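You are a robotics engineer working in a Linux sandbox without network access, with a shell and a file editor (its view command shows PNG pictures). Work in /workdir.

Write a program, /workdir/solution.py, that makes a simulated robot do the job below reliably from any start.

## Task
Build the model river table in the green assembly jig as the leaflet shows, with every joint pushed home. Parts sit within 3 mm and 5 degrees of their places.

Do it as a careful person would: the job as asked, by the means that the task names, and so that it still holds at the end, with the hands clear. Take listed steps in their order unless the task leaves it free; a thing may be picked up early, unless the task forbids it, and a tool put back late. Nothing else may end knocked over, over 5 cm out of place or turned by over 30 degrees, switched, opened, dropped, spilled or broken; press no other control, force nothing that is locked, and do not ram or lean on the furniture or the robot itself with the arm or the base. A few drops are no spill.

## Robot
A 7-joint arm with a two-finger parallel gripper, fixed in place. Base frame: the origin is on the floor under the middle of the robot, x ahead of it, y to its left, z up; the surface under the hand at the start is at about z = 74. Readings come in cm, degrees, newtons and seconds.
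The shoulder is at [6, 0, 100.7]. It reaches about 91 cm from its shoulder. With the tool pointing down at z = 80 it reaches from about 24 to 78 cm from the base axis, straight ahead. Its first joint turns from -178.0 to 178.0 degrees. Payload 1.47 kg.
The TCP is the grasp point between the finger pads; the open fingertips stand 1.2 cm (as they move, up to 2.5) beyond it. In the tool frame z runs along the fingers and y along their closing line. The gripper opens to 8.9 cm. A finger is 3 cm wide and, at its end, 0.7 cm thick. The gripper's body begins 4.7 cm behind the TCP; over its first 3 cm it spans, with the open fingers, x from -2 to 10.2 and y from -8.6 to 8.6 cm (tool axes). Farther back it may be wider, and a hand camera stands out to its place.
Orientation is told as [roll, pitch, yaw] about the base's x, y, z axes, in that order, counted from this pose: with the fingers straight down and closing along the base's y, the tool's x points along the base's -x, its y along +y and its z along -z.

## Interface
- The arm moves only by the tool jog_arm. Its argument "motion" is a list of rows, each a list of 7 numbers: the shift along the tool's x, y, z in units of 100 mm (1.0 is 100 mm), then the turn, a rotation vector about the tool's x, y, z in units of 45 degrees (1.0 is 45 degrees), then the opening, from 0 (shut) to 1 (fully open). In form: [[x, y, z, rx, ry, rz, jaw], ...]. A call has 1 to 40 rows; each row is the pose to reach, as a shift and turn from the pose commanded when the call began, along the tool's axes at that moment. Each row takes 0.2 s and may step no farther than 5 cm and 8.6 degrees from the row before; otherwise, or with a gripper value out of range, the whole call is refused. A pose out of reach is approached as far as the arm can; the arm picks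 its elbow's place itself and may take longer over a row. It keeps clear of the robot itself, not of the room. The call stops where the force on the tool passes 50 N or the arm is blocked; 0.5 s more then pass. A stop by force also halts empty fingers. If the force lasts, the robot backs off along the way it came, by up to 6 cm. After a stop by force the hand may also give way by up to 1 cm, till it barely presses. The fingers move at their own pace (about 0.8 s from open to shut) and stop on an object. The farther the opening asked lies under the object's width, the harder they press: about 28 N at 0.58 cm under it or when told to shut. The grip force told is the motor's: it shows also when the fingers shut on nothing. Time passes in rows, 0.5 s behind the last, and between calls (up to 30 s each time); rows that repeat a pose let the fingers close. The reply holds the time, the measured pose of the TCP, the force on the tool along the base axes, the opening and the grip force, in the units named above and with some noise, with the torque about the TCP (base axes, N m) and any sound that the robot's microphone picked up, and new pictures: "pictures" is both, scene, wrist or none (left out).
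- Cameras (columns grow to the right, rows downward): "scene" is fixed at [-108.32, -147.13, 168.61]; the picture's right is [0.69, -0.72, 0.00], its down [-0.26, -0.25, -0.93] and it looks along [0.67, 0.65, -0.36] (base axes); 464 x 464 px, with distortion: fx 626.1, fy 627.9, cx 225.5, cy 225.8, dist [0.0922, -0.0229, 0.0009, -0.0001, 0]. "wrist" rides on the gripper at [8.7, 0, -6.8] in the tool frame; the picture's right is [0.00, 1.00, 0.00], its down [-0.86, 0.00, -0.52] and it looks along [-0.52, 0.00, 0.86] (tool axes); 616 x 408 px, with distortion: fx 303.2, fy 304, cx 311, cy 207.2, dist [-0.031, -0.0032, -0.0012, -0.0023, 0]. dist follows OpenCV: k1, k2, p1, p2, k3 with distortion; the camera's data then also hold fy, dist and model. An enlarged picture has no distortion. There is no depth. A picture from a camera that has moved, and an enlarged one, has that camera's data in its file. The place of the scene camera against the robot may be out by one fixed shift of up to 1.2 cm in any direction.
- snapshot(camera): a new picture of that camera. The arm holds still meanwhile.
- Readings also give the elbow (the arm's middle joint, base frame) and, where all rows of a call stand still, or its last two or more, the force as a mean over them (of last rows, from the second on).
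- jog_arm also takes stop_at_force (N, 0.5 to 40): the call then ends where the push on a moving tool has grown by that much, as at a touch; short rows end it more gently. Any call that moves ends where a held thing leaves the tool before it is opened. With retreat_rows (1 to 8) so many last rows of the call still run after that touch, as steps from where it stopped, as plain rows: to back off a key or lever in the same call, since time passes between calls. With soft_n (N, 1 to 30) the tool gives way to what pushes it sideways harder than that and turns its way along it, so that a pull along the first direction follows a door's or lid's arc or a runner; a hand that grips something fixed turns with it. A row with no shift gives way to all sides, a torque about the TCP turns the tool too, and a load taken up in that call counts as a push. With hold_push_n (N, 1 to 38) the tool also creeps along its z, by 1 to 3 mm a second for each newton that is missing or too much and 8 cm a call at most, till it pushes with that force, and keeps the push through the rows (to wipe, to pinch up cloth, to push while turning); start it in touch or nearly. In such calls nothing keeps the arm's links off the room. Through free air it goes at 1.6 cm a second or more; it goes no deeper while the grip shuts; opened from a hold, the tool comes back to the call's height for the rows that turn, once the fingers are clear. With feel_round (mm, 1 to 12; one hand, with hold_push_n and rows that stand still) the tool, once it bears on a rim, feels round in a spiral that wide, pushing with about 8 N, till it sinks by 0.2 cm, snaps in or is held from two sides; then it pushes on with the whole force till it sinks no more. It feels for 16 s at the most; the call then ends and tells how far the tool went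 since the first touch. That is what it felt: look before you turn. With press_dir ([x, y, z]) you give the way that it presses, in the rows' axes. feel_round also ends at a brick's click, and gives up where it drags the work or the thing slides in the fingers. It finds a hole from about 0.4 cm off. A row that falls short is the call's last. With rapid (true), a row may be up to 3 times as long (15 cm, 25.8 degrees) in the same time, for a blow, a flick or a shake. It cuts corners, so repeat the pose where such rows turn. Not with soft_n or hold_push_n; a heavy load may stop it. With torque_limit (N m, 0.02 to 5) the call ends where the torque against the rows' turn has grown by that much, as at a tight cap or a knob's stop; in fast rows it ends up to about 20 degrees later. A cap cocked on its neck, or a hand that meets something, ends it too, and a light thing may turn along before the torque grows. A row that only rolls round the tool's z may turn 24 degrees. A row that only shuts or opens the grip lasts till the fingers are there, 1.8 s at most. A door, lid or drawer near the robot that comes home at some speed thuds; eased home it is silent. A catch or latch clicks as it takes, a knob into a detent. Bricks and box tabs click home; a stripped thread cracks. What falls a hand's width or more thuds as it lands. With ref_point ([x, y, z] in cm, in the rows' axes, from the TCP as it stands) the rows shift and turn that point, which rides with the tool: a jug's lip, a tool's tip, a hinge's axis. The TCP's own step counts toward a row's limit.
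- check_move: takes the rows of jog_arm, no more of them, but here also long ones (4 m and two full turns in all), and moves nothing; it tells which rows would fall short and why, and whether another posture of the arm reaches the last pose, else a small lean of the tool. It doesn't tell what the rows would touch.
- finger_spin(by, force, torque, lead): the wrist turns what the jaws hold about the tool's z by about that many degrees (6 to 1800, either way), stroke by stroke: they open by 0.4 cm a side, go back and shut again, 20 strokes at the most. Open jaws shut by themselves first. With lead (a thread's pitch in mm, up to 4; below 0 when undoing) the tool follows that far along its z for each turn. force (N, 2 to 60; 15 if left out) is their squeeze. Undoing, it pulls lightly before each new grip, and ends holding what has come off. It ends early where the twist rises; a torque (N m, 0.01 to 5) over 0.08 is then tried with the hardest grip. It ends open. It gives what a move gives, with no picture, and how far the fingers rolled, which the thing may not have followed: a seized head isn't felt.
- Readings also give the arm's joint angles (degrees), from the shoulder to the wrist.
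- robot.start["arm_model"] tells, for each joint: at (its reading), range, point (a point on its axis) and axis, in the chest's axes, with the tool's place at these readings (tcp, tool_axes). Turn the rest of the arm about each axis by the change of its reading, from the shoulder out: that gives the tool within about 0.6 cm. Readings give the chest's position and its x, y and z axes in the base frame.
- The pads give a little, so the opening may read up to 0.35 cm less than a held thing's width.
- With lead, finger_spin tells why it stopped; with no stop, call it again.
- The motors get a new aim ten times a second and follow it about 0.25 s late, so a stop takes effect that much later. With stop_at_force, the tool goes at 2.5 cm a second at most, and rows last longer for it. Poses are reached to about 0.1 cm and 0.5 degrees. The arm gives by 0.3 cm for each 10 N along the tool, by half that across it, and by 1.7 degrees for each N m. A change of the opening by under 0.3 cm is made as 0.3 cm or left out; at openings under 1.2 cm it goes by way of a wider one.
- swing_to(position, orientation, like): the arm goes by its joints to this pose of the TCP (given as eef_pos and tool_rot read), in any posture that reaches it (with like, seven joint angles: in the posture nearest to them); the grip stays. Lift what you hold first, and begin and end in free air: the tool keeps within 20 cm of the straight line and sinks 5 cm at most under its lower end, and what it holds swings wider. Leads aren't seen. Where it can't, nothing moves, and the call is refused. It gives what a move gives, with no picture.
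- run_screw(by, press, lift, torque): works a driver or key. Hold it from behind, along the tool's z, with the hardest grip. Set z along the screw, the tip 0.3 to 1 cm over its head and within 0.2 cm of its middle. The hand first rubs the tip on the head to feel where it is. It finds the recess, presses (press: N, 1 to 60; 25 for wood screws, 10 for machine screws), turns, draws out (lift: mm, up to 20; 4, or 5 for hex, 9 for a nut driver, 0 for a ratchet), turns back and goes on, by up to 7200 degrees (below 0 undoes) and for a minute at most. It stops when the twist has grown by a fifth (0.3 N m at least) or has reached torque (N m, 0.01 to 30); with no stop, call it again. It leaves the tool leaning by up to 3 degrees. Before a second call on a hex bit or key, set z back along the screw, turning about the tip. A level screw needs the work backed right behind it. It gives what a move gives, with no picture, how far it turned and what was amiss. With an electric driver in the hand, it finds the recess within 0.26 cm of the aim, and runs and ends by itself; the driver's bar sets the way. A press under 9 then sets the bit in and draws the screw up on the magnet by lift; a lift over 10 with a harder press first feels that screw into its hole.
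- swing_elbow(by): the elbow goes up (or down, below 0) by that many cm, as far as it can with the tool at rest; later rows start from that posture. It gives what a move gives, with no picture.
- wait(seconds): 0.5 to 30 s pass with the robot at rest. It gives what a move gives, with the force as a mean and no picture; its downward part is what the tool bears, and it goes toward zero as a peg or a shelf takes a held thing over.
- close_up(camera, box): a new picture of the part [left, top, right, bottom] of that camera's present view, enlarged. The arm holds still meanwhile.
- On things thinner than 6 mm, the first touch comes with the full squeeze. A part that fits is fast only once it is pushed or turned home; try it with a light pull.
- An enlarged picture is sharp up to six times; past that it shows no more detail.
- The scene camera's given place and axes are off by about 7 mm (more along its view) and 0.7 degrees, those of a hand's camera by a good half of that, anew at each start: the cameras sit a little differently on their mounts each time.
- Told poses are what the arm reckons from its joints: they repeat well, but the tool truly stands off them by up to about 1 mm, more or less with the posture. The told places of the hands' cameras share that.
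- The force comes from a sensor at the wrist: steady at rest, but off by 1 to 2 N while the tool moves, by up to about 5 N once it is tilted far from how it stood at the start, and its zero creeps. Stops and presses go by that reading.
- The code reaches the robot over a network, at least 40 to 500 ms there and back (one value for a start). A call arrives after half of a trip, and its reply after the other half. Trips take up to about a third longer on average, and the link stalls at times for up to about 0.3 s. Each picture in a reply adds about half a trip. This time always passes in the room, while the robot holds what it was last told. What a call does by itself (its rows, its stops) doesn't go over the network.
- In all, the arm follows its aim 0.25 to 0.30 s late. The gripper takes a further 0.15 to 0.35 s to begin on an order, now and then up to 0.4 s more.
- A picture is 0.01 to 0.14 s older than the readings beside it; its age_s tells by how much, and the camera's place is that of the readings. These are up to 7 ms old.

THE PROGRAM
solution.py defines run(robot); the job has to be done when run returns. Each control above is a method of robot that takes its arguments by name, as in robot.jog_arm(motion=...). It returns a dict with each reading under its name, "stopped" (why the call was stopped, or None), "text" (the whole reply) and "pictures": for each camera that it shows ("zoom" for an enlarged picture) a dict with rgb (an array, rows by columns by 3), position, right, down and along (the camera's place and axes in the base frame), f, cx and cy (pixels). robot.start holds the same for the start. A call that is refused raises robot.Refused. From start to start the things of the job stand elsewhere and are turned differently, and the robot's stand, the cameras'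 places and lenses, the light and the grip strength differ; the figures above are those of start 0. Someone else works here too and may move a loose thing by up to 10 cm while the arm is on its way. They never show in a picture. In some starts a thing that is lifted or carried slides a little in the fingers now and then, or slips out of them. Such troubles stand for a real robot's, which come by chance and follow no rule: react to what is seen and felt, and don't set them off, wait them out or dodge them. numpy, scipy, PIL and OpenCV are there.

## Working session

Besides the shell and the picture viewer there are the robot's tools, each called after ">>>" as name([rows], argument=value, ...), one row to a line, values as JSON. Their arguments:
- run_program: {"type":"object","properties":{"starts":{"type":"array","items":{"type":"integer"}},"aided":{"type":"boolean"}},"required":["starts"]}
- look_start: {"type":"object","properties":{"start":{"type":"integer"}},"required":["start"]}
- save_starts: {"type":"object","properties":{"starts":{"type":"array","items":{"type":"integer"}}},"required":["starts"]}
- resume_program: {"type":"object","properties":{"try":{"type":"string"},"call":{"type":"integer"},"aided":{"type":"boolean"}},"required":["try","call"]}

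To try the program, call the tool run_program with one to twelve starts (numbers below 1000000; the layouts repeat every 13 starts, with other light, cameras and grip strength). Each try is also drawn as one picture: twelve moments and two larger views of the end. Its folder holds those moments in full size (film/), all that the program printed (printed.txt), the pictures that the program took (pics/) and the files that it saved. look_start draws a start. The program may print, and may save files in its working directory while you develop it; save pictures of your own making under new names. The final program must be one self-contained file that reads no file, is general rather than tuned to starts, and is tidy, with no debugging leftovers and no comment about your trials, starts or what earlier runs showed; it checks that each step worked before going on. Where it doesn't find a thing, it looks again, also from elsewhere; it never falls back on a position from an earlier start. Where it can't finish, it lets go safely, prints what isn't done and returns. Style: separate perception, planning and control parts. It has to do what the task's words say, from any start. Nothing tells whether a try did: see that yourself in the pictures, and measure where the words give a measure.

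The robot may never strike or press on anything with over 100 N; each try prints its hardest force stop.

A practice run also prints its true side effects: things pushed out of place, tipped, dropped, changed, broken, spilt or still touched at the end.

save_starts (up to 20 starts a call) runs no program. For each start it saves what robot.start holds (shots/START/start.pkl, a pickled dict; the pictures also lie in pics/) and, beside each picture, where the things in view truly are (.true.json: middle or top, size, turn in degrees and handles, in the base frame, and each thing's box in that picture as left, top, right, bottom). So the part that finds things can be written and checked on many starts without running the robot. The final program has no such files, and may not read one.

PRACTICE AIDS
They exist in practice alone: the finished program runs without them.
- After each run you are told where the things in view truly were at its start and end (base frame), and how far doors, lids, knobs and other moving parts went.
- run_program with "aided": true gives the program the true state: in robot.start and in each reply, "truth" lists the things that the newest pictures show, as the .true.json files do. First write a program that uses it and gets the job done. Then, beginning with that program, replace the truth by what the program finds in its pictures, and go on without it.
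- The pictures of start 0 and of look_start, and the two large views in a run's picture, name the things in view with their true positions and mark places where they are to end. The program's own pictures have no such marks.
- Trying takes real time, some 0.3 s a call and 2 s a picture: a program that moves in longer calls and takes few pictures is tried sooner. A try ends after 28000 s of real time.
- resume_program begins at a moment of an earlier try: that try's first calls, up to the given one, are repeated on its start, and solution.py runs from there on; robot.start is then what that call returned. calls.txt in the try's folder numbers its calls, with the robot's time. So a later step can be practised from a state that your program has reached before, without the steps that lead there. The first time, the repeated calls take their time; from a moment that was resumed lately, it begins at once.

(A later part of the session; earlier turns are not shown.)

```bash
cd /workdir; ls; ls src dev runs; wc -l src/*; cat src/00_head.py src/10_models.py src/15_kinds.py
```

```text
dev
pics
runs
shots
solution.py
src
start0
dev:
a.png
b.png
base.py
build.sh
c.png
cal.py
lay.py
lib.py
m_scene.png
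m_wrist.png
mont.py
ov.py
rect.py
refit.py
show.py
t1.py
t2.py
t3.py
t4.py
t5.py
t6.py
t7.py
t8.py
t9.py
world0.pkl
world1.pkl
world10.pkl
world11.pkl
world2.pkl
world3.pkl
world4.pkl
world5.pkl
world6.pkl
world7.pkl
world8.pkl
world9.pkl
x_dev.py
x_survey.py

runs:
002_start1
003_start11
004_start11
005_start11
006_start11
007_start11
008_start11
009_start11
010_start0
010_start1
010_start10
010_start11
010_start2
010_start3
010_start4
010_start5
010_start6
010_start7
010_start8
010_start9
011_start11
012_start11

src:
00_head.py
10_models.py
15_kinds.py
20_vision.py
25_detect.py
30_locate.py
40_kinematics.py
45_plan.py
60_arm.py
65_eye.py
80_job.py
  149 src/00_head.py
  223 src/10_models.py
   22 src/15_kinds.py
  178 src/20_vision.py
   88 src/25_detect.py
  111 src/30_locate.py
   60 src/40_kinematics.py
  201 src/45_plan.py
   63 src/60_arm.py
   47 src/65_eye.py
  223 src/80_job.py
 1365 total
"""Builds the model river table in the green jig, in the order of the leaflet.

Lengths are in cm, angles in degrees, forces in N; a pose is a 4 x 4 matrix.
Parts: geometry, models, perception, planning, control, and the job itself.
"""
import itertools
from dataclasses import dataclass
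from typing import NamedTuple

import cv2
import numpy as np
from scipy import ndimage
from scipy.interpolate import CubicSpline
from scipy.optimize import least_squares
from scipy.spatial import ConvexHull
from scipy.spatial.transform import Rotation


class Trouble(Exception):
    """A step did not work out."""


# ======================================================================================
# Geometry
# ======================================================================================

def make_pose(position=(0, 0, 0), rotation=None):
    pose = np.eye(4)
    pose[:3, 3] = position
    if rotation is not None:
        pose[:3, :3] = rotation
    return pose


def shift(x=0.0, y=0.0, z=0.0):
    return make_pose((x, y, z))


def turn(x=0.0, y=0.0, z=0.0):
    """The pose turned by this rotation vector."""
    return make_pose(rotation=cv2.Rodrigues(np.radians([x, y, z], dtype=float))[0])


def invert(pose):
    return make_pose(-pose[:3, :3].T @ pose[:3, 3], pose[:3, :3].T)


def carry(pose, points):
    return np.asarray(points, float) @ pose[:3, :3].T + pose[:3, 3]


def rotation_vector(pose):
    return Rotation.from_matrix(pose[:3, :3]).as_rotvec(degrees=True)


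def twist_of(pose):
    """Shift and rotation vector of a pose, as six numbers."""
    return np.r_[pose[:3, 3], rotation_vector(pose)]


def pose_of(twist):
    return shift(*twist[:3]) @ turn(*twist[3:])


def difference(first, second):
    """Distance and angle between two poses."""
    twist = twist_of(invert(first) @ second)
    return np.linalg.norm(twist[:3]), np.linalg.norm(twist[3:])


def between(first, second, step, angle_step=7.5):
    """Evenly spaced poses after the first, up to the second."""
    twist = twist_of(invert(first) @ second)
    count = int(max(1, np.ceil(np.linalg.norm(twist[:3]) / step - 1e-6), np.ceil(np.linalg.norm(twist[3:]) / angle_step)))
    return [first @ pose_of(twist * k / count) for k in range(1, count + 1)]


def heading(vector):
    return np.degrees(np.arctan2(vector[1], vector[0]))


def wrap(angle):
    return (angle + 180.0) % 360.0 - 180.0


def unit(vectors):
    return vectors / (np.linalg.norm(vectors, axis=-1, keepdims=True) + 1e-12)


def box_corners(low, high):
    return np.array(list(itertools.product(*zip(low, high))), float)


class Boxes:
    """A set of oriented boxes."""

    def __init__(self, centres, axes, halves):
        self.centres = np.reshape(centres, (-1, 3))
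        self.axes = np.reshape(axes, (-1, 3, 3))
        self.halves = np.reshape(halves, (-1, 3))

    @classmethod
    def spanning(cls, spans):
        """Upright boxes, each given by two opposite corners."""
        spans = np.reshape(np.array(spans, float), (-1, 2, 3))
        return cls(spans.mean(1), np.tile(np.eye(3), (len(spans), 1, 1)), np.abs(spans[:, 1] - spans[:, 0]) / 2)

    @classmethod
    def joined(cls, sets):
        sets = list(sets) or [cls.spanning([])]
        return cls(*(np.concatenate([getattr(s, name) for s in sets]) for name in ("centres", "axes", "halves")))

    def at(self, pose):
        return Boxes(carry(pose, self.centres), pose[:3, :3] @ self.axes, self.halves)

    def grown(self, margin):
        return Boxes(self.centres, self.axes, self.halves + margin)

    def corners(self):
        signs = box_corners((-1, -1, -1), (1, 1, 1))
        return (self.centres[:, None] + np.einsum("nij,nkj->nki", self.axes, signs * self.halves[:, None])).reshape(-1, 3)

    def gap_to(self, other, far=6.0):
        """The least gap between the two sets along a separating axis; below 0 they overlap."""
        apart = other.centres[None] - self.centres[:, None]
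        radii = np.linalg.norm(self.halves, axis=1)[:, None] + np.linalg.norm(other.halves, axis=1)
        i, j = np.nonzero(np.linalg.norm(apart, axis=2) - radii < far)
        if not len(i):
            return far
        a, b = self.axes[i].transpose(0, 2, 1), other.axes[j].transpose(0, 2, 1)
        crossed = np.cross(a[:, :, None], b[:, None]).reshape(-1, 9, 3)
        axes = np.concatenate([a, b, unit(crossed)], axis=1)
        reach = (np.abs(axes @ self.axes[i]) @ self.halves[i][:, :, None]
                 + np.abs(axes @ other.axes[j]) @ other.halves[j][:, :, None])
        gaps = (np.abs(axes @ apart[i, j][:, :, None]) - reach)[..., 0]
        gaps[:, 6:][np.linalg.norm(crossed, axis=2) < 1e-3] = -np.inf
        return min(far, gaps.max(1).min())

    def hide(self, eye, points):
        """Which of the points lie behind or in a box, seen from the eye."""
        hidden = np.zeros(len(points), bool)
        for centre, axes, half in zip(self.centres, self.axes, self.halves):
            start, ray = (eye - centre) @ axes, (points - eye) @ axes + 1e-9
            first, second = (-half - start) / ray, (half - start) / ray
            enter, leave = np.minimum(first, second).max(1), np.maximum(first, second).min(1)
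            hidden |= (enter < leave) & (enter < 1) & (enter > 0)
        return hidden


# ======================================================================================
# Models: the parts, the jig and the hand. A part's x runs along it, z up from its foot.
# ======================================================================================

class Shape:
    """A solid made of convex pieces, with sample points on its sharp edges."""

    def __init__(self, pieces, spans, circles=(), spacing=0.2):
        hulls = [ConvexHull(piece) for piece in pieces]
        self.pieces = [hull.points[hull.vertices] for hull in hulls]
        self.planes = [np.unique(hull.equations.round(7), axis=0) for hull in hulls]
        self.boxes = Boxes.spanning(spans)
        self.vertices = np.concatenate(self.pieces)
        self.centre = (self.vertices.min(0) + self.vertices.max(0)) / 2
        self.size = np.ptp(self.vertices, axis=0)
        self.spacing = spacing
        points, tangents = self._sharp(*self._sample_edges(hulls))
        for centre, radius in circles:
            angles = np.linspace(0, 2 * np.pi, 24, endpoint=False)
            spokes = np.c_[np.cos(angles), np.sin(angles), 0 * angles]
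            points = np.r_[points, centre + radius * spokes]
            tangents = np.r_[tangents, np.cross([0, 0, 1], spokes)]
        self.points, self.tangents = points, tangents

    def _sample_edges(self, hulls):
        points, tangents = [], []
        for hull in hulls:
            for face, neighbours in enumerate(hull.neighbors):
                for corner, other in enumerate(neighbours):
                    if other < face or hull.equations[face, :3] @ hull.equations[other, :3] > 0.95:
                        continue
                    start, end = hull.points[np.delete(hull.simplices[face], corner)]
                    count = int(round(np.linalg.norm(end - start) / self.spacing))
                    for k in range(count):
                        points.append(start + (end - start) * (k + 0.5) / count)
                        tangents.append(unit(end - start))
        return np.array(points), np.array(tangents)

    def _sharp(self, points, tangents):
        """Leaves out the seams between pieces, where the solid fills half or all of a small ring."""
        first = unit(np.cross(tangents, [0.31, 0.53, 0.79]))
        second = np.cross(tangents, first)
        angles = np.linspace(0, 2 * np.pi, 72, endpoint=False)[:, None]
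        ring = points[:, None] + 0.01 * (np.cos(angles) * first[:, None] + np.sin(angles) * second[:, None])
        inside = np.zeros(ring.shape[:2], bool)
        for piece, planes in zip(self.pieces, self.planes):
            near = ((points > piece.min(0) - 0.02) & (points < piece.max(0) + 0.02)).all(1)
            inside[near] |= (ring[near] @ planes[:, :3].T + planes[:, 3] < 1e-6).all(2)
        filled = inside.mean(1)
        keep = (np.abs(filled - 0.5) > 0.05) & (filled < 0.95)
        _, distinct = np.unique(points[keep].round(3), axis=0, return_index=True)
        return points[keep][distinct], tangents[keep][distinct]

    def hide(self, eye, points):
        """Which of the points the solid hides from the eye; both in the shape's own frame."""
        hidden = np.zeros(len(points), bool)
        rays = eye - points
        least = 0.012 / np.linalg.norm(rays, axis=1)
        for planes in self.planes:
            rate = rays @ planes[:, :3].T + 1e-12
            when = -(points @ planes[:, :3].T + planes[:, 3] + 1e-3) / rate
            enter = np.where(rate < 0, when, 0.0).max(1)
            leave = np.where(rate > 0, when, 1.0).min(1)
            hidden |= leave - np.maximum(enter, 0.0) > least
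        return hidden


def strip(left, right, low, high, left_top=None, right_top=None, chamfer=0.0):
    """Convex pieces between two lines in plan; the top lines, if given, make a chamfer."""
    levels = [(left, low), (right, low), (left, high - chamfer), (right, high - chamfer),
              (left if left_top is None else left_top, high), (right if right_top is None else right_top, high)]
    return [np.array([[*line[k], z] for line, z in levels for k in (i, i + 1)]) for i in range(len(left) - 1)]


def rectangle(x0, x1, half, inset=0.0):
    x0, x1, half = x0 + inset, x1 - inset, half - inset
    return [(x0, -half), (x1, -half), (x1, half), (x0, half), (x0, -half)]


def block(x0, x1, half, low, high, chamfer=0.0):
    levels = ((0.0, low), (0.0, high - chamfer), (chamfer, high))
    return [np.array([[x, y, z] for inset, z in levels for x, y in rectangle(x0, x1, half, inset)])]


def frame(outer, hole, low, high, chamfer=0.0, open_end=False):
    """A block with a rectangular hole; an open end, towards -x, is left without a chamfer."""
    top = rectangle(outer[0] - chamfer * open_end, *outer[1:], chamfer)
    return strip(rectangle(*outer), rectangle(*hole), low, high, top, rectangle(*hole, -chamfer), chamfer)


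def plate(profile, half):
    return [np.array([[x, y, z] for x, z in profile for y in (-half, half)])]


def peg(x, radius, low, high):
    angles = np.linspace(0, 2 * np.pi, 24, endpoint=False)
    return [np.array([[x + radius * np.cos(a), radius * np.sin(a), z] for a in angles for z in (low, high)])]


def mirrored(pieces, axis=0):
    flip = np.where(np.arange(3) == axis, -1, 1)
    return list(pieces) + [np.array(piece) * flip for piece in pieces]


TRESTLE = 9.5                   # from the jig's middle to each foot, leg and bearer
MORTISE = (1.37, 2.83, 0.63)
DOWEL = 5.2
JIG_PLATE = 0.9
JIG_SCREWS = np.array([[x, y, 0.05] for x in (-4.5, 4.5) for y in (-6.6, 6.6)])
RIVER_BANK = CubicSpline(np.arange(-15, 15.1, 1.5),
                         [2.74, 2.70, 2.40, 1.93, 1.47, 1.12, 0.99, 1.11, 1.43, 1.82, 2.17,
                          2.40, 2.49, 2.46, 2.39, 2.30, 2.19, 2.07, 1.91, 1.68, 1.40])
BANK_STEPS = np.linspace(-15, 15, 41)
BANK_SPANS = np.linspace(-15, 15, 21)


def foot_shape():
    half = (plate([(3.6, 1.2), (6, 1.2), (6, 1.6), (3.6, 2.54)], 1.3)
            + frame((0.83, 3.6, 1.3), MORTISE, 1.2, 2.6, 0.06))
    return Shape(block(-6, 6, 1.3, 0, 1.2) + mirrored(half),
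                 [[(-6, -1.3, 0), (6, 1.3, 1.6)], [(-4.8, -1.3, 1.6), (4.8, 1.3, 2.6)]])


def rail_shape():
    pieces = block(-12, 12, 0.8, 0.7, 2.05, 0.04) + block(-8.15, 8.15, 0.8, 0, 0.7)
    return Shape(pieces + mirrored(block(10.85, 12, 0.8, 0, 0.7)), [[(-12, -0.8, 0), (12, 0.8, 2.05)]])


def leg_shape():
    half = (block(1.4, 2.8, 0.6, 0, 1.35) + plate([(0.83, 4.3), (2.8, 4.3), (2.8, 9.8), (0.91, 9.8), (0.83, 9.72)], 0.6)
             + block(1.4, 2.8, 0.6, 9.8, 11.38, 0.05)
            + plate([(2.8, 5.4), (4.7, 9.1), (4.7, 9.8), (2.8, 9.8)], 0.6))
    spans = [[(0.83, -0.6, 4.3), (2.8, 0.6, 9.85)], [(2.8, -0.6, 6.2), (4.7, 0.6, 9.85)],
             [(1.4, -0.6, 9.85), (2.8, 0.6, 11.35)]]
    return Shape(block(-2.8, 2.8, 0.6, 1.35, 4.3) + mirrored(half),
                 [[(-2.8, -0.6, 0), (2.8, 0.6, 4.3)]] + mirrored(spans))


def stretcher_shape():
    end = frame((8.87, 13.5, 0.8), (10.05, 11.53, 0.39), 0, 2.2)
    return Shape(block(-8.87, 8.87, 1.2, 0, 2.2) + mirrored(end),
                 [[(-8.87, -1.2, 0), (8.87, 1.2, 2.2)], [(-13.5, -0.8, 0), (13.5, 0.8, 2.2)]])


def wedge_shape():
    return Shape(plate([(-0.5, 0), (0.5, 0), (0.85, 5.2), (-0.85, 5.2)], 0.35),
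                 [[(-0.85, -0.35, 0), (0.85, 0.35, 5.2)]], spacing=0.1)


def bearer_shape():
    half = frame((0, 6.8, 1.3), MORTISE, 0, 1.6, 0.06, open_end=True) + peg(DOWEL, 0.39, 1.6, 3.1)
    rims = [((x, 0, z), radius) for x in (-DOWEL, DOWEL) for z, radius in ((3.1, 0.4), (3.2, 0.3))]
    pegs = mirrored([[(DOWEL - 0.4, -0.4, 1.6), (DOWEL + 0.4, 0.4, 3.2)]])
    return Shape(mirrored(half), [[(-6.8, -1.3, 0), (6.8, 1.3, 1.6)]] + pegs, rims)


def bank_spans(lower, upper):
    return [[(a, min(lower(a), lower(b)), 0), (b, max(upper(a), upper(b)), 1.6)]
            for a, b in zip(BANK_SPANS, BANK_SPANS[1:])]


def walnut_shape():
    """Its origin lies midway between its two holes."""
    def live_edge(x):
        return RIVER_BANK(x) + 0.05 - DOWEL
    straight, live = np.c_[BANK_STEPS, np.full(len(BANK_STEPS), 2.2)], np.c_[BANK_STEPS, live_edge(BANK_STEPS)]
    pieces = strip(straight, live, 0, 1.6, None, live + [0, 0.12], 0.12)
    holes = [((x, 0, 1.6), 0.44) for x in (-TRESTLE, TRESTLE)]
    return Shape(pieces, bank_spans(live_edge, lambda x: 2.2), holes, spacing=0.25)


def river_shape():
    pieces = strip(np.c_[BANK_STEPS, RIVER_BANK(BANK_STEPS)], np.c_[BANK_STEPS, -RIVER_BANK(-BANK_STEPS)], 0, 1.6)
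    return Shape(pieces, bank_spans(lambda x: -RIVER_BANK(-x), RIVER_BANK), spacing=0.25)


def jig_shape():
    """Its origin lies in the middle of the plate's top."""
    def wall(half, start, end):
        return [(TRESTLE - half, start), (TRESTLE - half, end), (TRESTLE + half, end), (TRESTLE + half, start)]
    pocket = strip(wall(2.55, 3, 7.25), wall(1.35, 3, 6.05), 0, 0.6, wall(2.43, 3.12, 7.13), wall(1.47, 3.12, 6.17), 0.12)
    walls = mirrored(mirrored([[(TRESTLE - 2.55, 3, 0), (TRESTLE + 2.55, 7.25, 0.6)]]), 1)
    return Shape(block(-14, 14, 8, -JIG_PLATE, 0) + mirrored(mirrored(pocket), 1),
                 [[(-14, -8, -JIG_PLATE), (14, 8, 0)]] + walls, spacing=0.3)


def holder_shape():
    return Shape(block(-10, 10, 4, 0, 2), [[(-10, -4, 0), (10, 4, 2)]], spacing=0.3)


def leaflet_shape():
    """Its origin lies in the middle of its lower edge; it leans back towards +y."""
    board = np.array([[x, y + back, z] for x in (-21, 21) for y, z in ((0, 0), (13.4, 26.5)) for back in (0, 0.3)])
    steps = [[(-21, 13.4 * k / 8, 0), (21, 19.3, 26.5 * (k + 1) / 8)] for k in range(8)]
    return Shape([board], steps, spacing=0.6)


FULL_GAP = 8.89
FINGERS_DOWN = make_pose(rotation=np.diag([-1.0, 1.0, -1.0]))
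CAMERA_MOUNT = make_pose((8.649, 0, -6.762), Rotation.from_euler("xyz", [-31.137, 0, 90], degrees=True).as_matrix())


def fingertip(gap):
    """How far the fingertips stand beyond the TCP at this opening."""
    return np.sqrt(5.5 ** 2 - (gap / 2 - 0.895) ** 2) - 3.004


def finger_boxes(gap):
    pad, tip = gap / 2, fingertip(gap)
    return Boxes.spanning(mirrored([[(-1.55, pad, tip - 2.2), (1.55, pad + 0.7, tip)],
                                    [(-1.55, pad, tip - 3.8), (1.55, pad + 1.2, tip - 2.2)],
                                    [(-1.8, pad, tip - 5), (1.8, pad + 2.2, tip - 3.8)],
                                    [(-2, pad, -9), (2, pad + 4.2, tip - 5)]], 1))


PALM = Boxes.spanning([[(-6, -5.5, -16), (4.2, 5.5, -7)], [(-4.5, -4.5, -30), (4.5, 4.5, -16)]])
CAMERA_BODY = Boxes.spanning([[(2, -2.2, -11), (10.2, 2.2, -4.7)]])


def hand_boxes(gap):
    return Boxes.joined([finger_boxes(gap), PALM.grown(0.3), CAMERA_BODY.grown(0.2)])


@dataclass(frozen=True, eq=False)
class Kind:
    name: str
    shape: Shape
    material: str
    symmetric: bool = True      # the same after half a turn about its z


FOOT = Kind("foot", foot_shape(), "cherry")
RAIL = Kind("foot rail", rail_shape(), "cherry")
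LEG = Kind("leg", leg_shape(), "maple")
STRETCHER = Kind("stretcher", stretcher_shape(), "maple")
WEDGE = Kind("wedge", wedge_shape(), "padauk")
BEARER = Kind("bearer", bearer_shape(), "cherry")
WALNUT = Kind("walnut half", walnut_shape(), "walnut", symmetric=False)
RIVER = Kind("river", river_shape(), "resin")
JIG = Kind("jig", jig_shape(), "green")
HOLDER = Kind("slotted block", holder_shape(), "oak")
LEAFLET = Kind("leaflet", leaflet_shape(), "paper", symmetric=False)
BENCH = 74.0
```

```bash
cd /workdir; cat src/20_vision.py src/25_detect.py
```

```text
# ======================================================================================
# Perception
# ======================================================================================

class Shot:
    """One picture of the hand camera. `told` is its reported pose, `mount_error` the correction."""

    def __init__(self, picture, mount_error, gap):
        u, _, vt = np.linalg.svd(np.c_[picture["right"], picture["down"], picture["along"]])
        self.told = make_pose(picture["position"], u @ vt)
        self.pose = self.told @ mount_error
        self.tool = self.told @ invert(CAMERA_MOUNT)
        self.rgb = np.asarray(picture["rgb"])
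        self.focal = np.array([picture["f"], picture.get("fy", picture["f"])], float)
        self.middle = np.array([picture["cx"], picture["cy"]], float)
        self.distortion = picture.get("dist")
        self.fingers = finger_boxes(gap).grown(0.08).at(self.tool)
        self._blurred = {}

    @property
    def eye(self):
        return self.pose[:3, 3]

    def project(self, points):
        """Pixel coordinates and depths of points."""
        local = (points - self.eye) @ self.pose[:3, :3]
        depth = np.maximum(local[..., 2], 1e-3)
        x, y = np.clip(local[..., 0] / depth, -1.6, 1.6), np.clip(local[..., 1] / depth, -1.6, 1.6)
        if self.distortion is not None:
            k1, k2, p1, p2, k3 = self.distortion
            r2 = x * x + y * y
            gain = 1 + r2 * (k1 + r2 * (k2 + r2 * k3))
            x, y = (x * gain + 2 * p1 * x * y + p2 * (r2 + 2 * x * x),
                    y * gain + p1 * (r2 + 2 * y * y) + 2 * p2 * x * y)
        return np.stack([x, y], axis=-1) * self.focal + self.middle, depth

    def covers(self, pixels, border=3):
        height, width = self.rgb.shape[:2]
        return ((pixels > border) & (pixels < [width - 1 - border, height - 1 - border])).all(-1)

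    def sees(self, points):
        seen = self.covers(self.project(points)[0])
        seen[seen] = ~self.fingers.hide(self.eye, points[seen])
        return seen

    def log_image(self, blur):
        blur = round(blur * 2) / 2
        if blur not in self._blurred:
            self._blurred[blur] = cv2.GaussianBlur(np.log(self.rgb.astype(np.float32) + 25), (0, 0), blur)
        return self._blurred[blur]

    def colours(self):
        """Log of red over green, of blue over green, and of green."""
        logs = np.log(cv2.GaussianBlur(self.rgb.astype(np.float32), (0, 0), 0.8) + 4)
        return np.dstack([logs[..., 0] - logs[..., 1], logs[..., 2] - logs[..., 1], logs[..., 1]])


def sample(image, pixels):
    """Bilinear values of an image at an array of pixel coordinates."""
    grid = pixels.reshape(len(pixels), -1, 2).astype(np.float32)
    values = cv2.remap(image, grid, None, cv2.INTER_LINEAR, borderMode=cv2.BORDER_REPLICATE)
    return values.reshape(pixels.shape[:-1] + image.shape[2:])


class EdgeMatches(NamedTuple):
    """For each model edge point, the nearest steps in the picture across that edge."""
    points: np.ndarray
    offsets: np.ndarray         # cm, at the point's distance
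    strengths: np.ndarray       # 0 to 1
    slopes: np.ndarray          # change of the offset with the six numbers of the pose
    pixel: np.ndarray           # cm per pixel


def match_edges(shape, pose, about, shot, visible, reach):
    points, tangents = shape.points[visible], shape.tangents[visible]
    pixels, depth = shot.project(carry(pose, points))
    ahead = shot.project(carry(pose, points + 0.01 * tangents))[0] - pixels
    pixel = depth / shot.focal[0]
    along = unit(ahead)
    across = along[:, ::-1] * [1, -1]
    step = np.maximum(0.7, reach / pixel / 16)
    image = shot.log_image(max(1.0, 0.8 * np.median(step)))
    grid = (pixels[:, None, None] + step[:, None, None, None]
            * (np.arange(-18, 19)[:, None, None] * across[:, None, None] + 1.5 * np.arange(-2, 3)[:, None] * along[:, None, None]))
    values = sample(image, grid)
    profile = values.mean(2)
    rise = np.linalg.norm(profile[:, 2:] - profile[:, :-2], axis=2)
    drift = np.linalg.norm(values[:, 1:-1, 4] - values[:, 1:-1, 0], axis=2) / 3
    before, here, after = rise[:, :-2], rise[:, 1:-1], rise[:, 2:]
    contrast = np.maximum(here - 1.5 * drift[:, 1:-1] - 0.012, 0)
    strength = contrast / (contrast + 0.05) * (here >= before) * (here > after) * shot.covers(grid[:, 2:-2, 2], 1)
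    place = np.arange(-16, 17) + np.clip(0.5 * (after - before) / (2 * here - before - after + 1e-9), -0.5, 0.5)
    best = np.argsort(-strength, axis=1)[:, :5]
    slopes = np.empty((len(points), 6))
    for k, nudge in enumerate(np.eye(6) * 0.01):
        moved = shot.project(carry(pose @ about @ pose_of(nudge) @ invert(about), points))[0]
        slopes[:, k] = ((moved - pixels) * across).sum(1) * pixel / 0.01
    usable = np.linalg.norm(ahead, axis=1) * pixel > 0.003
    offsets = np.take_along_axis(place, best, 1) * (step * pixel)[:, None]
    return EdgeMatches(points[usable], offsets[usable], np.take_along_axis(strength, best, 1)[usable],
                       slopes[usable], pixel[usable])


@dataclass
class Fit:
    pose: np.ndarray
    support: float = 0.0        # the share of the visible edges that the pictures show
    weakest: float = 0.0        # the same for the edges that fix the pose's worst backed direction
    seen: float = 0.0           # cm of visible edge
    spread: np.ndarray = None   # standard deviations of the six numbers of the pose

    @property
    def sound(self):
        return self.support > 0.45 and self.weakest > 0.16


def visible_edges(shape, pose, shot, occluders):
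    world = carry(pose, shape.points)
    visible = shot.sees(world)
    for other, other_pose in [(shape, pose)] + list(occluders):
        back = invert(other_pose)
        visible[visible] = ~other.hide(carry(back, shot.eye), carry(back, world[visible]))
    return visible


def align(matches, trust, prior, strayed, starts, widths):
    """The change of pose that lays most edge points on a step in the picture, and its certainty."""
    changes = np.array(starts)
    for width in widths:
        errors = matches.offsets - (changes @ matches.slopes.T)[..., None]
        likely = matches.strengths * np.exp(-0.5 * errors ** 2 / (width ** 2 + (0.6 * matches.pixel[:, None]) ** 2))
        total = likely.sum(2) + 0.15
        normals = (matches.slopes.T * (trust * (1 - 0.15 / total))[:, None]) @ matches.slopes + prior
        pulls = (trust * (likely * errors).sum(2) / total) @ matches.slopes - (strayed + changes) @ prior
        changes = changes + np.linalg.solve(normals, pulls[..., None])[..., 0]
    merits = (np.log(total) @ (trust * (width ** 2 + (0.6 * matches.pixel) ** 2))
              - 0.5 * np.einsum("ki,ij,kj->k", strayed + changes, prior, strayed + changes))
    return changes[merits.argmax()], normals[merits.argmax()]


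def fit_pose(shape, guess, shots, leeway, reach, occluders=(), about=None, start=None):
    """Lays the shape's edges on those of the pictures.

    `leeway` gives how far each of the six numbers of the pose may be off, in the frame `about`
    (by default at the shape's centre); `reach` how far an edge may lie from where the search starts.
    """
    about = shift(*shape.centre) if about is None else about
    pose, prior = guess if start is None else start, np.diag(1 / np.square(leeway))
    reaches = [reach]
    while reaches[-1] > 0.2:
        reaches.append(max(0.2, reaches[-1] / 2.5))
    for level in reaches + [0.08]:
        found = []
        for shot in shots:
            visible = visible_edges(shape, pose, shot, occluders)
            if visible.sum() >= 8:
                found.append(match_edges(shape, pose, about, shot, visible, level))
        if not sum(len(matches.pixel) for matches in found):
            return Fit(guess, spread=np.array(leeway, float))
        matches = EdgeMatches(*(np.concatenate(column) for column in zip(*found)))
        strayed = twist_of(invert(guess @ about) @ pose @ about)
        trust = shape.spacing / (0.035 ** 2 + (0.6 * matches.pixel) ** 2)
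        change, normal = align(matches, trust, prior, strayed, [np.zeros(6)], np.geomspace(0.6 * level, 0.15 * level, 12))
        if level == reaches[-1]:
            variances, directions = np.linalg.eigh(np.linalg.inv(matches.slopes.T @ matches.slopes / len(trust) / 0.04 ** 2 + prior))
            starts = change + RESTARTS @ (directions * np.sqrt(variances)).T
            change, normal = align(matches, trust, prior, strayed, starts, np.geomspace(0.03, 0.012, 8))
        pose = pose @ about @ pose_of(change) @ invert(about)
    close = np.abs(matches.offsets - (matches.slopes @ change)[:, None]) < np.maximum(0.03, 0.9 * matches.pixel[:, None])
    shown = np.minimum((matches.strengths * close).max(1) / 0.4, 1)
    expected, confirmed = ((matches.slopes.T * (trust * weight)) @ matches.slopes + prior for weight in (1.0, shown))
    weakest = np.linalg.eigvals(np.linalg.solve(expected, confirmed)).real.min()
    return Fit(pose, shown.mean(), weakest, len(trust) * shape.spacing, np.sqrt(np.diag(np.linalg.inv(normal))))


RESTARTS = np.r_[np.zeros((1, 6)), 1.3 * np.eye(6), -1.3 * np.eye(6), 0.7 * np.random.default_rng(0).normal(size=(12, 6))]


# Each material's tint against the grey bench (log red/green, log blue/green), and its scatter.
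TINTS = {"bench": (0.0, 0.0, 0.05), "green": (-0.10, -0.12, 0.045), "cherry": (0.39, -0.28, 0.09),
         "maple": (0.12, -0.18, 0.06), "oak": (0.15, -0.23, 0.06), "padauk": (0.66, -0.24, 0.14),
         "walnut": (0.25, -0.17, 0.075), "resin": (-0.42, 0.42, 0.33), "paper": (0.0, 0.0, 0.12)}


def bench_tint(shot):
    """The commonest nearly grey colour of a picture taken over the bench."""
    colours = shot.colours().reshape(-1, 3)
    tints = colours[(np.abs(colours[:, :2]) < 0.2).all(1) & (np.abs(colours[:, 2] - np.log(135)) < 0.3), :2]
    tint = np.median(tints, axis=0)
    for radius in (0.1, 0.05, 0.03):
        tint = np.median(tints[np.linalg.norm(tints - tint, axis=1) < radius], axis=0)
    return tint


def likeness(shot, material, tint):
    """For each pixel, from 0 to 1, how much it looks like the material."""
    colours = shot.colours()
    *wanted, scatter = TINTS[material]
    score = np.exp(-(np.square(colours[..., :2] - tint - wanted).sum(2) / scatter ** 2) ** 2 / 8)
    if material == "paper":
        score = cv2.morphologyEx(score * np.clip((colours[..., 2] - np.log(120)) / 0.6, 0, 1), cv2.MORPH_CLOSE, np.ones((5, 5)))
    return score.astype(np.float32)


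class PlanView:
    """Pictures laid onto level planes over a square of the bench."""
    CELL = 0.3

    def __init__(self, shots, tint, middle, half):
        self.shots, self.tint = shots, tint
        self.origin = np.asarray(middle[:2]) - half
        steps = np.arange(0, 2 * half, self.CELL)
        self.grid = np.stack(np.meshgrid(steps, steps), axis=-1) + self.origin

    def cells(self, points):
        return (points[..., :2] - self.origin) / self.CELL

    def layer(self, material, height):
        """The likeness to the material at this height, steep and near views counting most."""
        points = np.dstack([self.grid, np.full(self.grid.shape[:2], height)])
        total, weights = np.zeros(points.shape[:2]), np.full(points.shape[:2], 1e-9)
        for shot in self.shots:
            coarse = points[::4, ::4]
            seen = shot.sees(coarse.reshape(-1, 3)).reshape(coarse.shape[:2])
            seen = np.kron(ndimage.binary_erosion(seen, border_value=1), np.ones((4, 4)))[:len(points), :len(points)]
            weight = seen * ((shot.eye[2] - height) / np.linalg.norm(points - shot.eye, axis=2)) ** 12
            total += weight * sample(likeness(shot, material, self.tint), shot.project(points)[0])
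            weights += weight
        return (total / weights).astype(np.float32)

    @classmethod
    def outline(cls, pieces, half):
        """The pieces seen from above, in a square picture about their origin."""
        mask = np.zeros((2 * half + 1, 2 * half + 1), np.uint8)
        for piece in pieces:
            corners = np.round((piece[:, :2] / cls.CELL + half) * 16).astype(np.int32)
            cv2.fillConvexPoly(mask, cv2.convexHull(corners), 1, shift=4)
        return mask

    def matches(self, kind, rest, count):
        """The best places for a thing that lies in the pose `rest`, shifted and turned on the level."""
        shape = kind.shape
        corners = carry(rest, shape.vertices)
        layer = self.layer(kind.material, min(corners[:, 2].max(), corners[:, 2].min() + 1.6))
        radius = np.linalg.norm(corners[:, :2], axis=1).max()
        half = int(radius / self.CELL) + 5
        best, best_angle = np.zeros_like(layer), np.zeros_like(layer)
        for angle in np.arange(0, 180 if kind.symmetric and rest[2, 2] > 0.9 else 360, min(10, 50 / radius)):
            inside = self.outline([carry(turn(z=angle) @ rest, piece) for piece in shape.pieces], half)
            ring = cv2.dilate(inside, np.ones((7, 7))) - cv2.dilate(inside, np.ones((3, 3)))
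            score = cv2.filter2D(layer, -1, inside / inside.sum() - ring / ring.sum(), borderType=cv2.BORDER_CONSTANT)
            best_angle[score > best] = angle
            best = np.maximum(best, score)
        found = []
        while len(found) < count and best.max() > 0.25:
            row, column = np.unravel_index(best.argmax(), best.shape)
            found.append((best.max(), shift(*self.grid[row, column]) @ turn(z=best_angle[row, column]) @ rest))
            cv2.circle(best, (int(column), int(row)), int(max(2.0, 0.25 * radius) / self.CELL), 0, -1)
        return found


def nearest_shots(shots, point, count):
    seeing = [shot for shot in shots if shot.sees(point[None])[0]]
    return sorted(seeing, key=lambda shot: np.linalg.norm(shot.eye - point))[:count]
```

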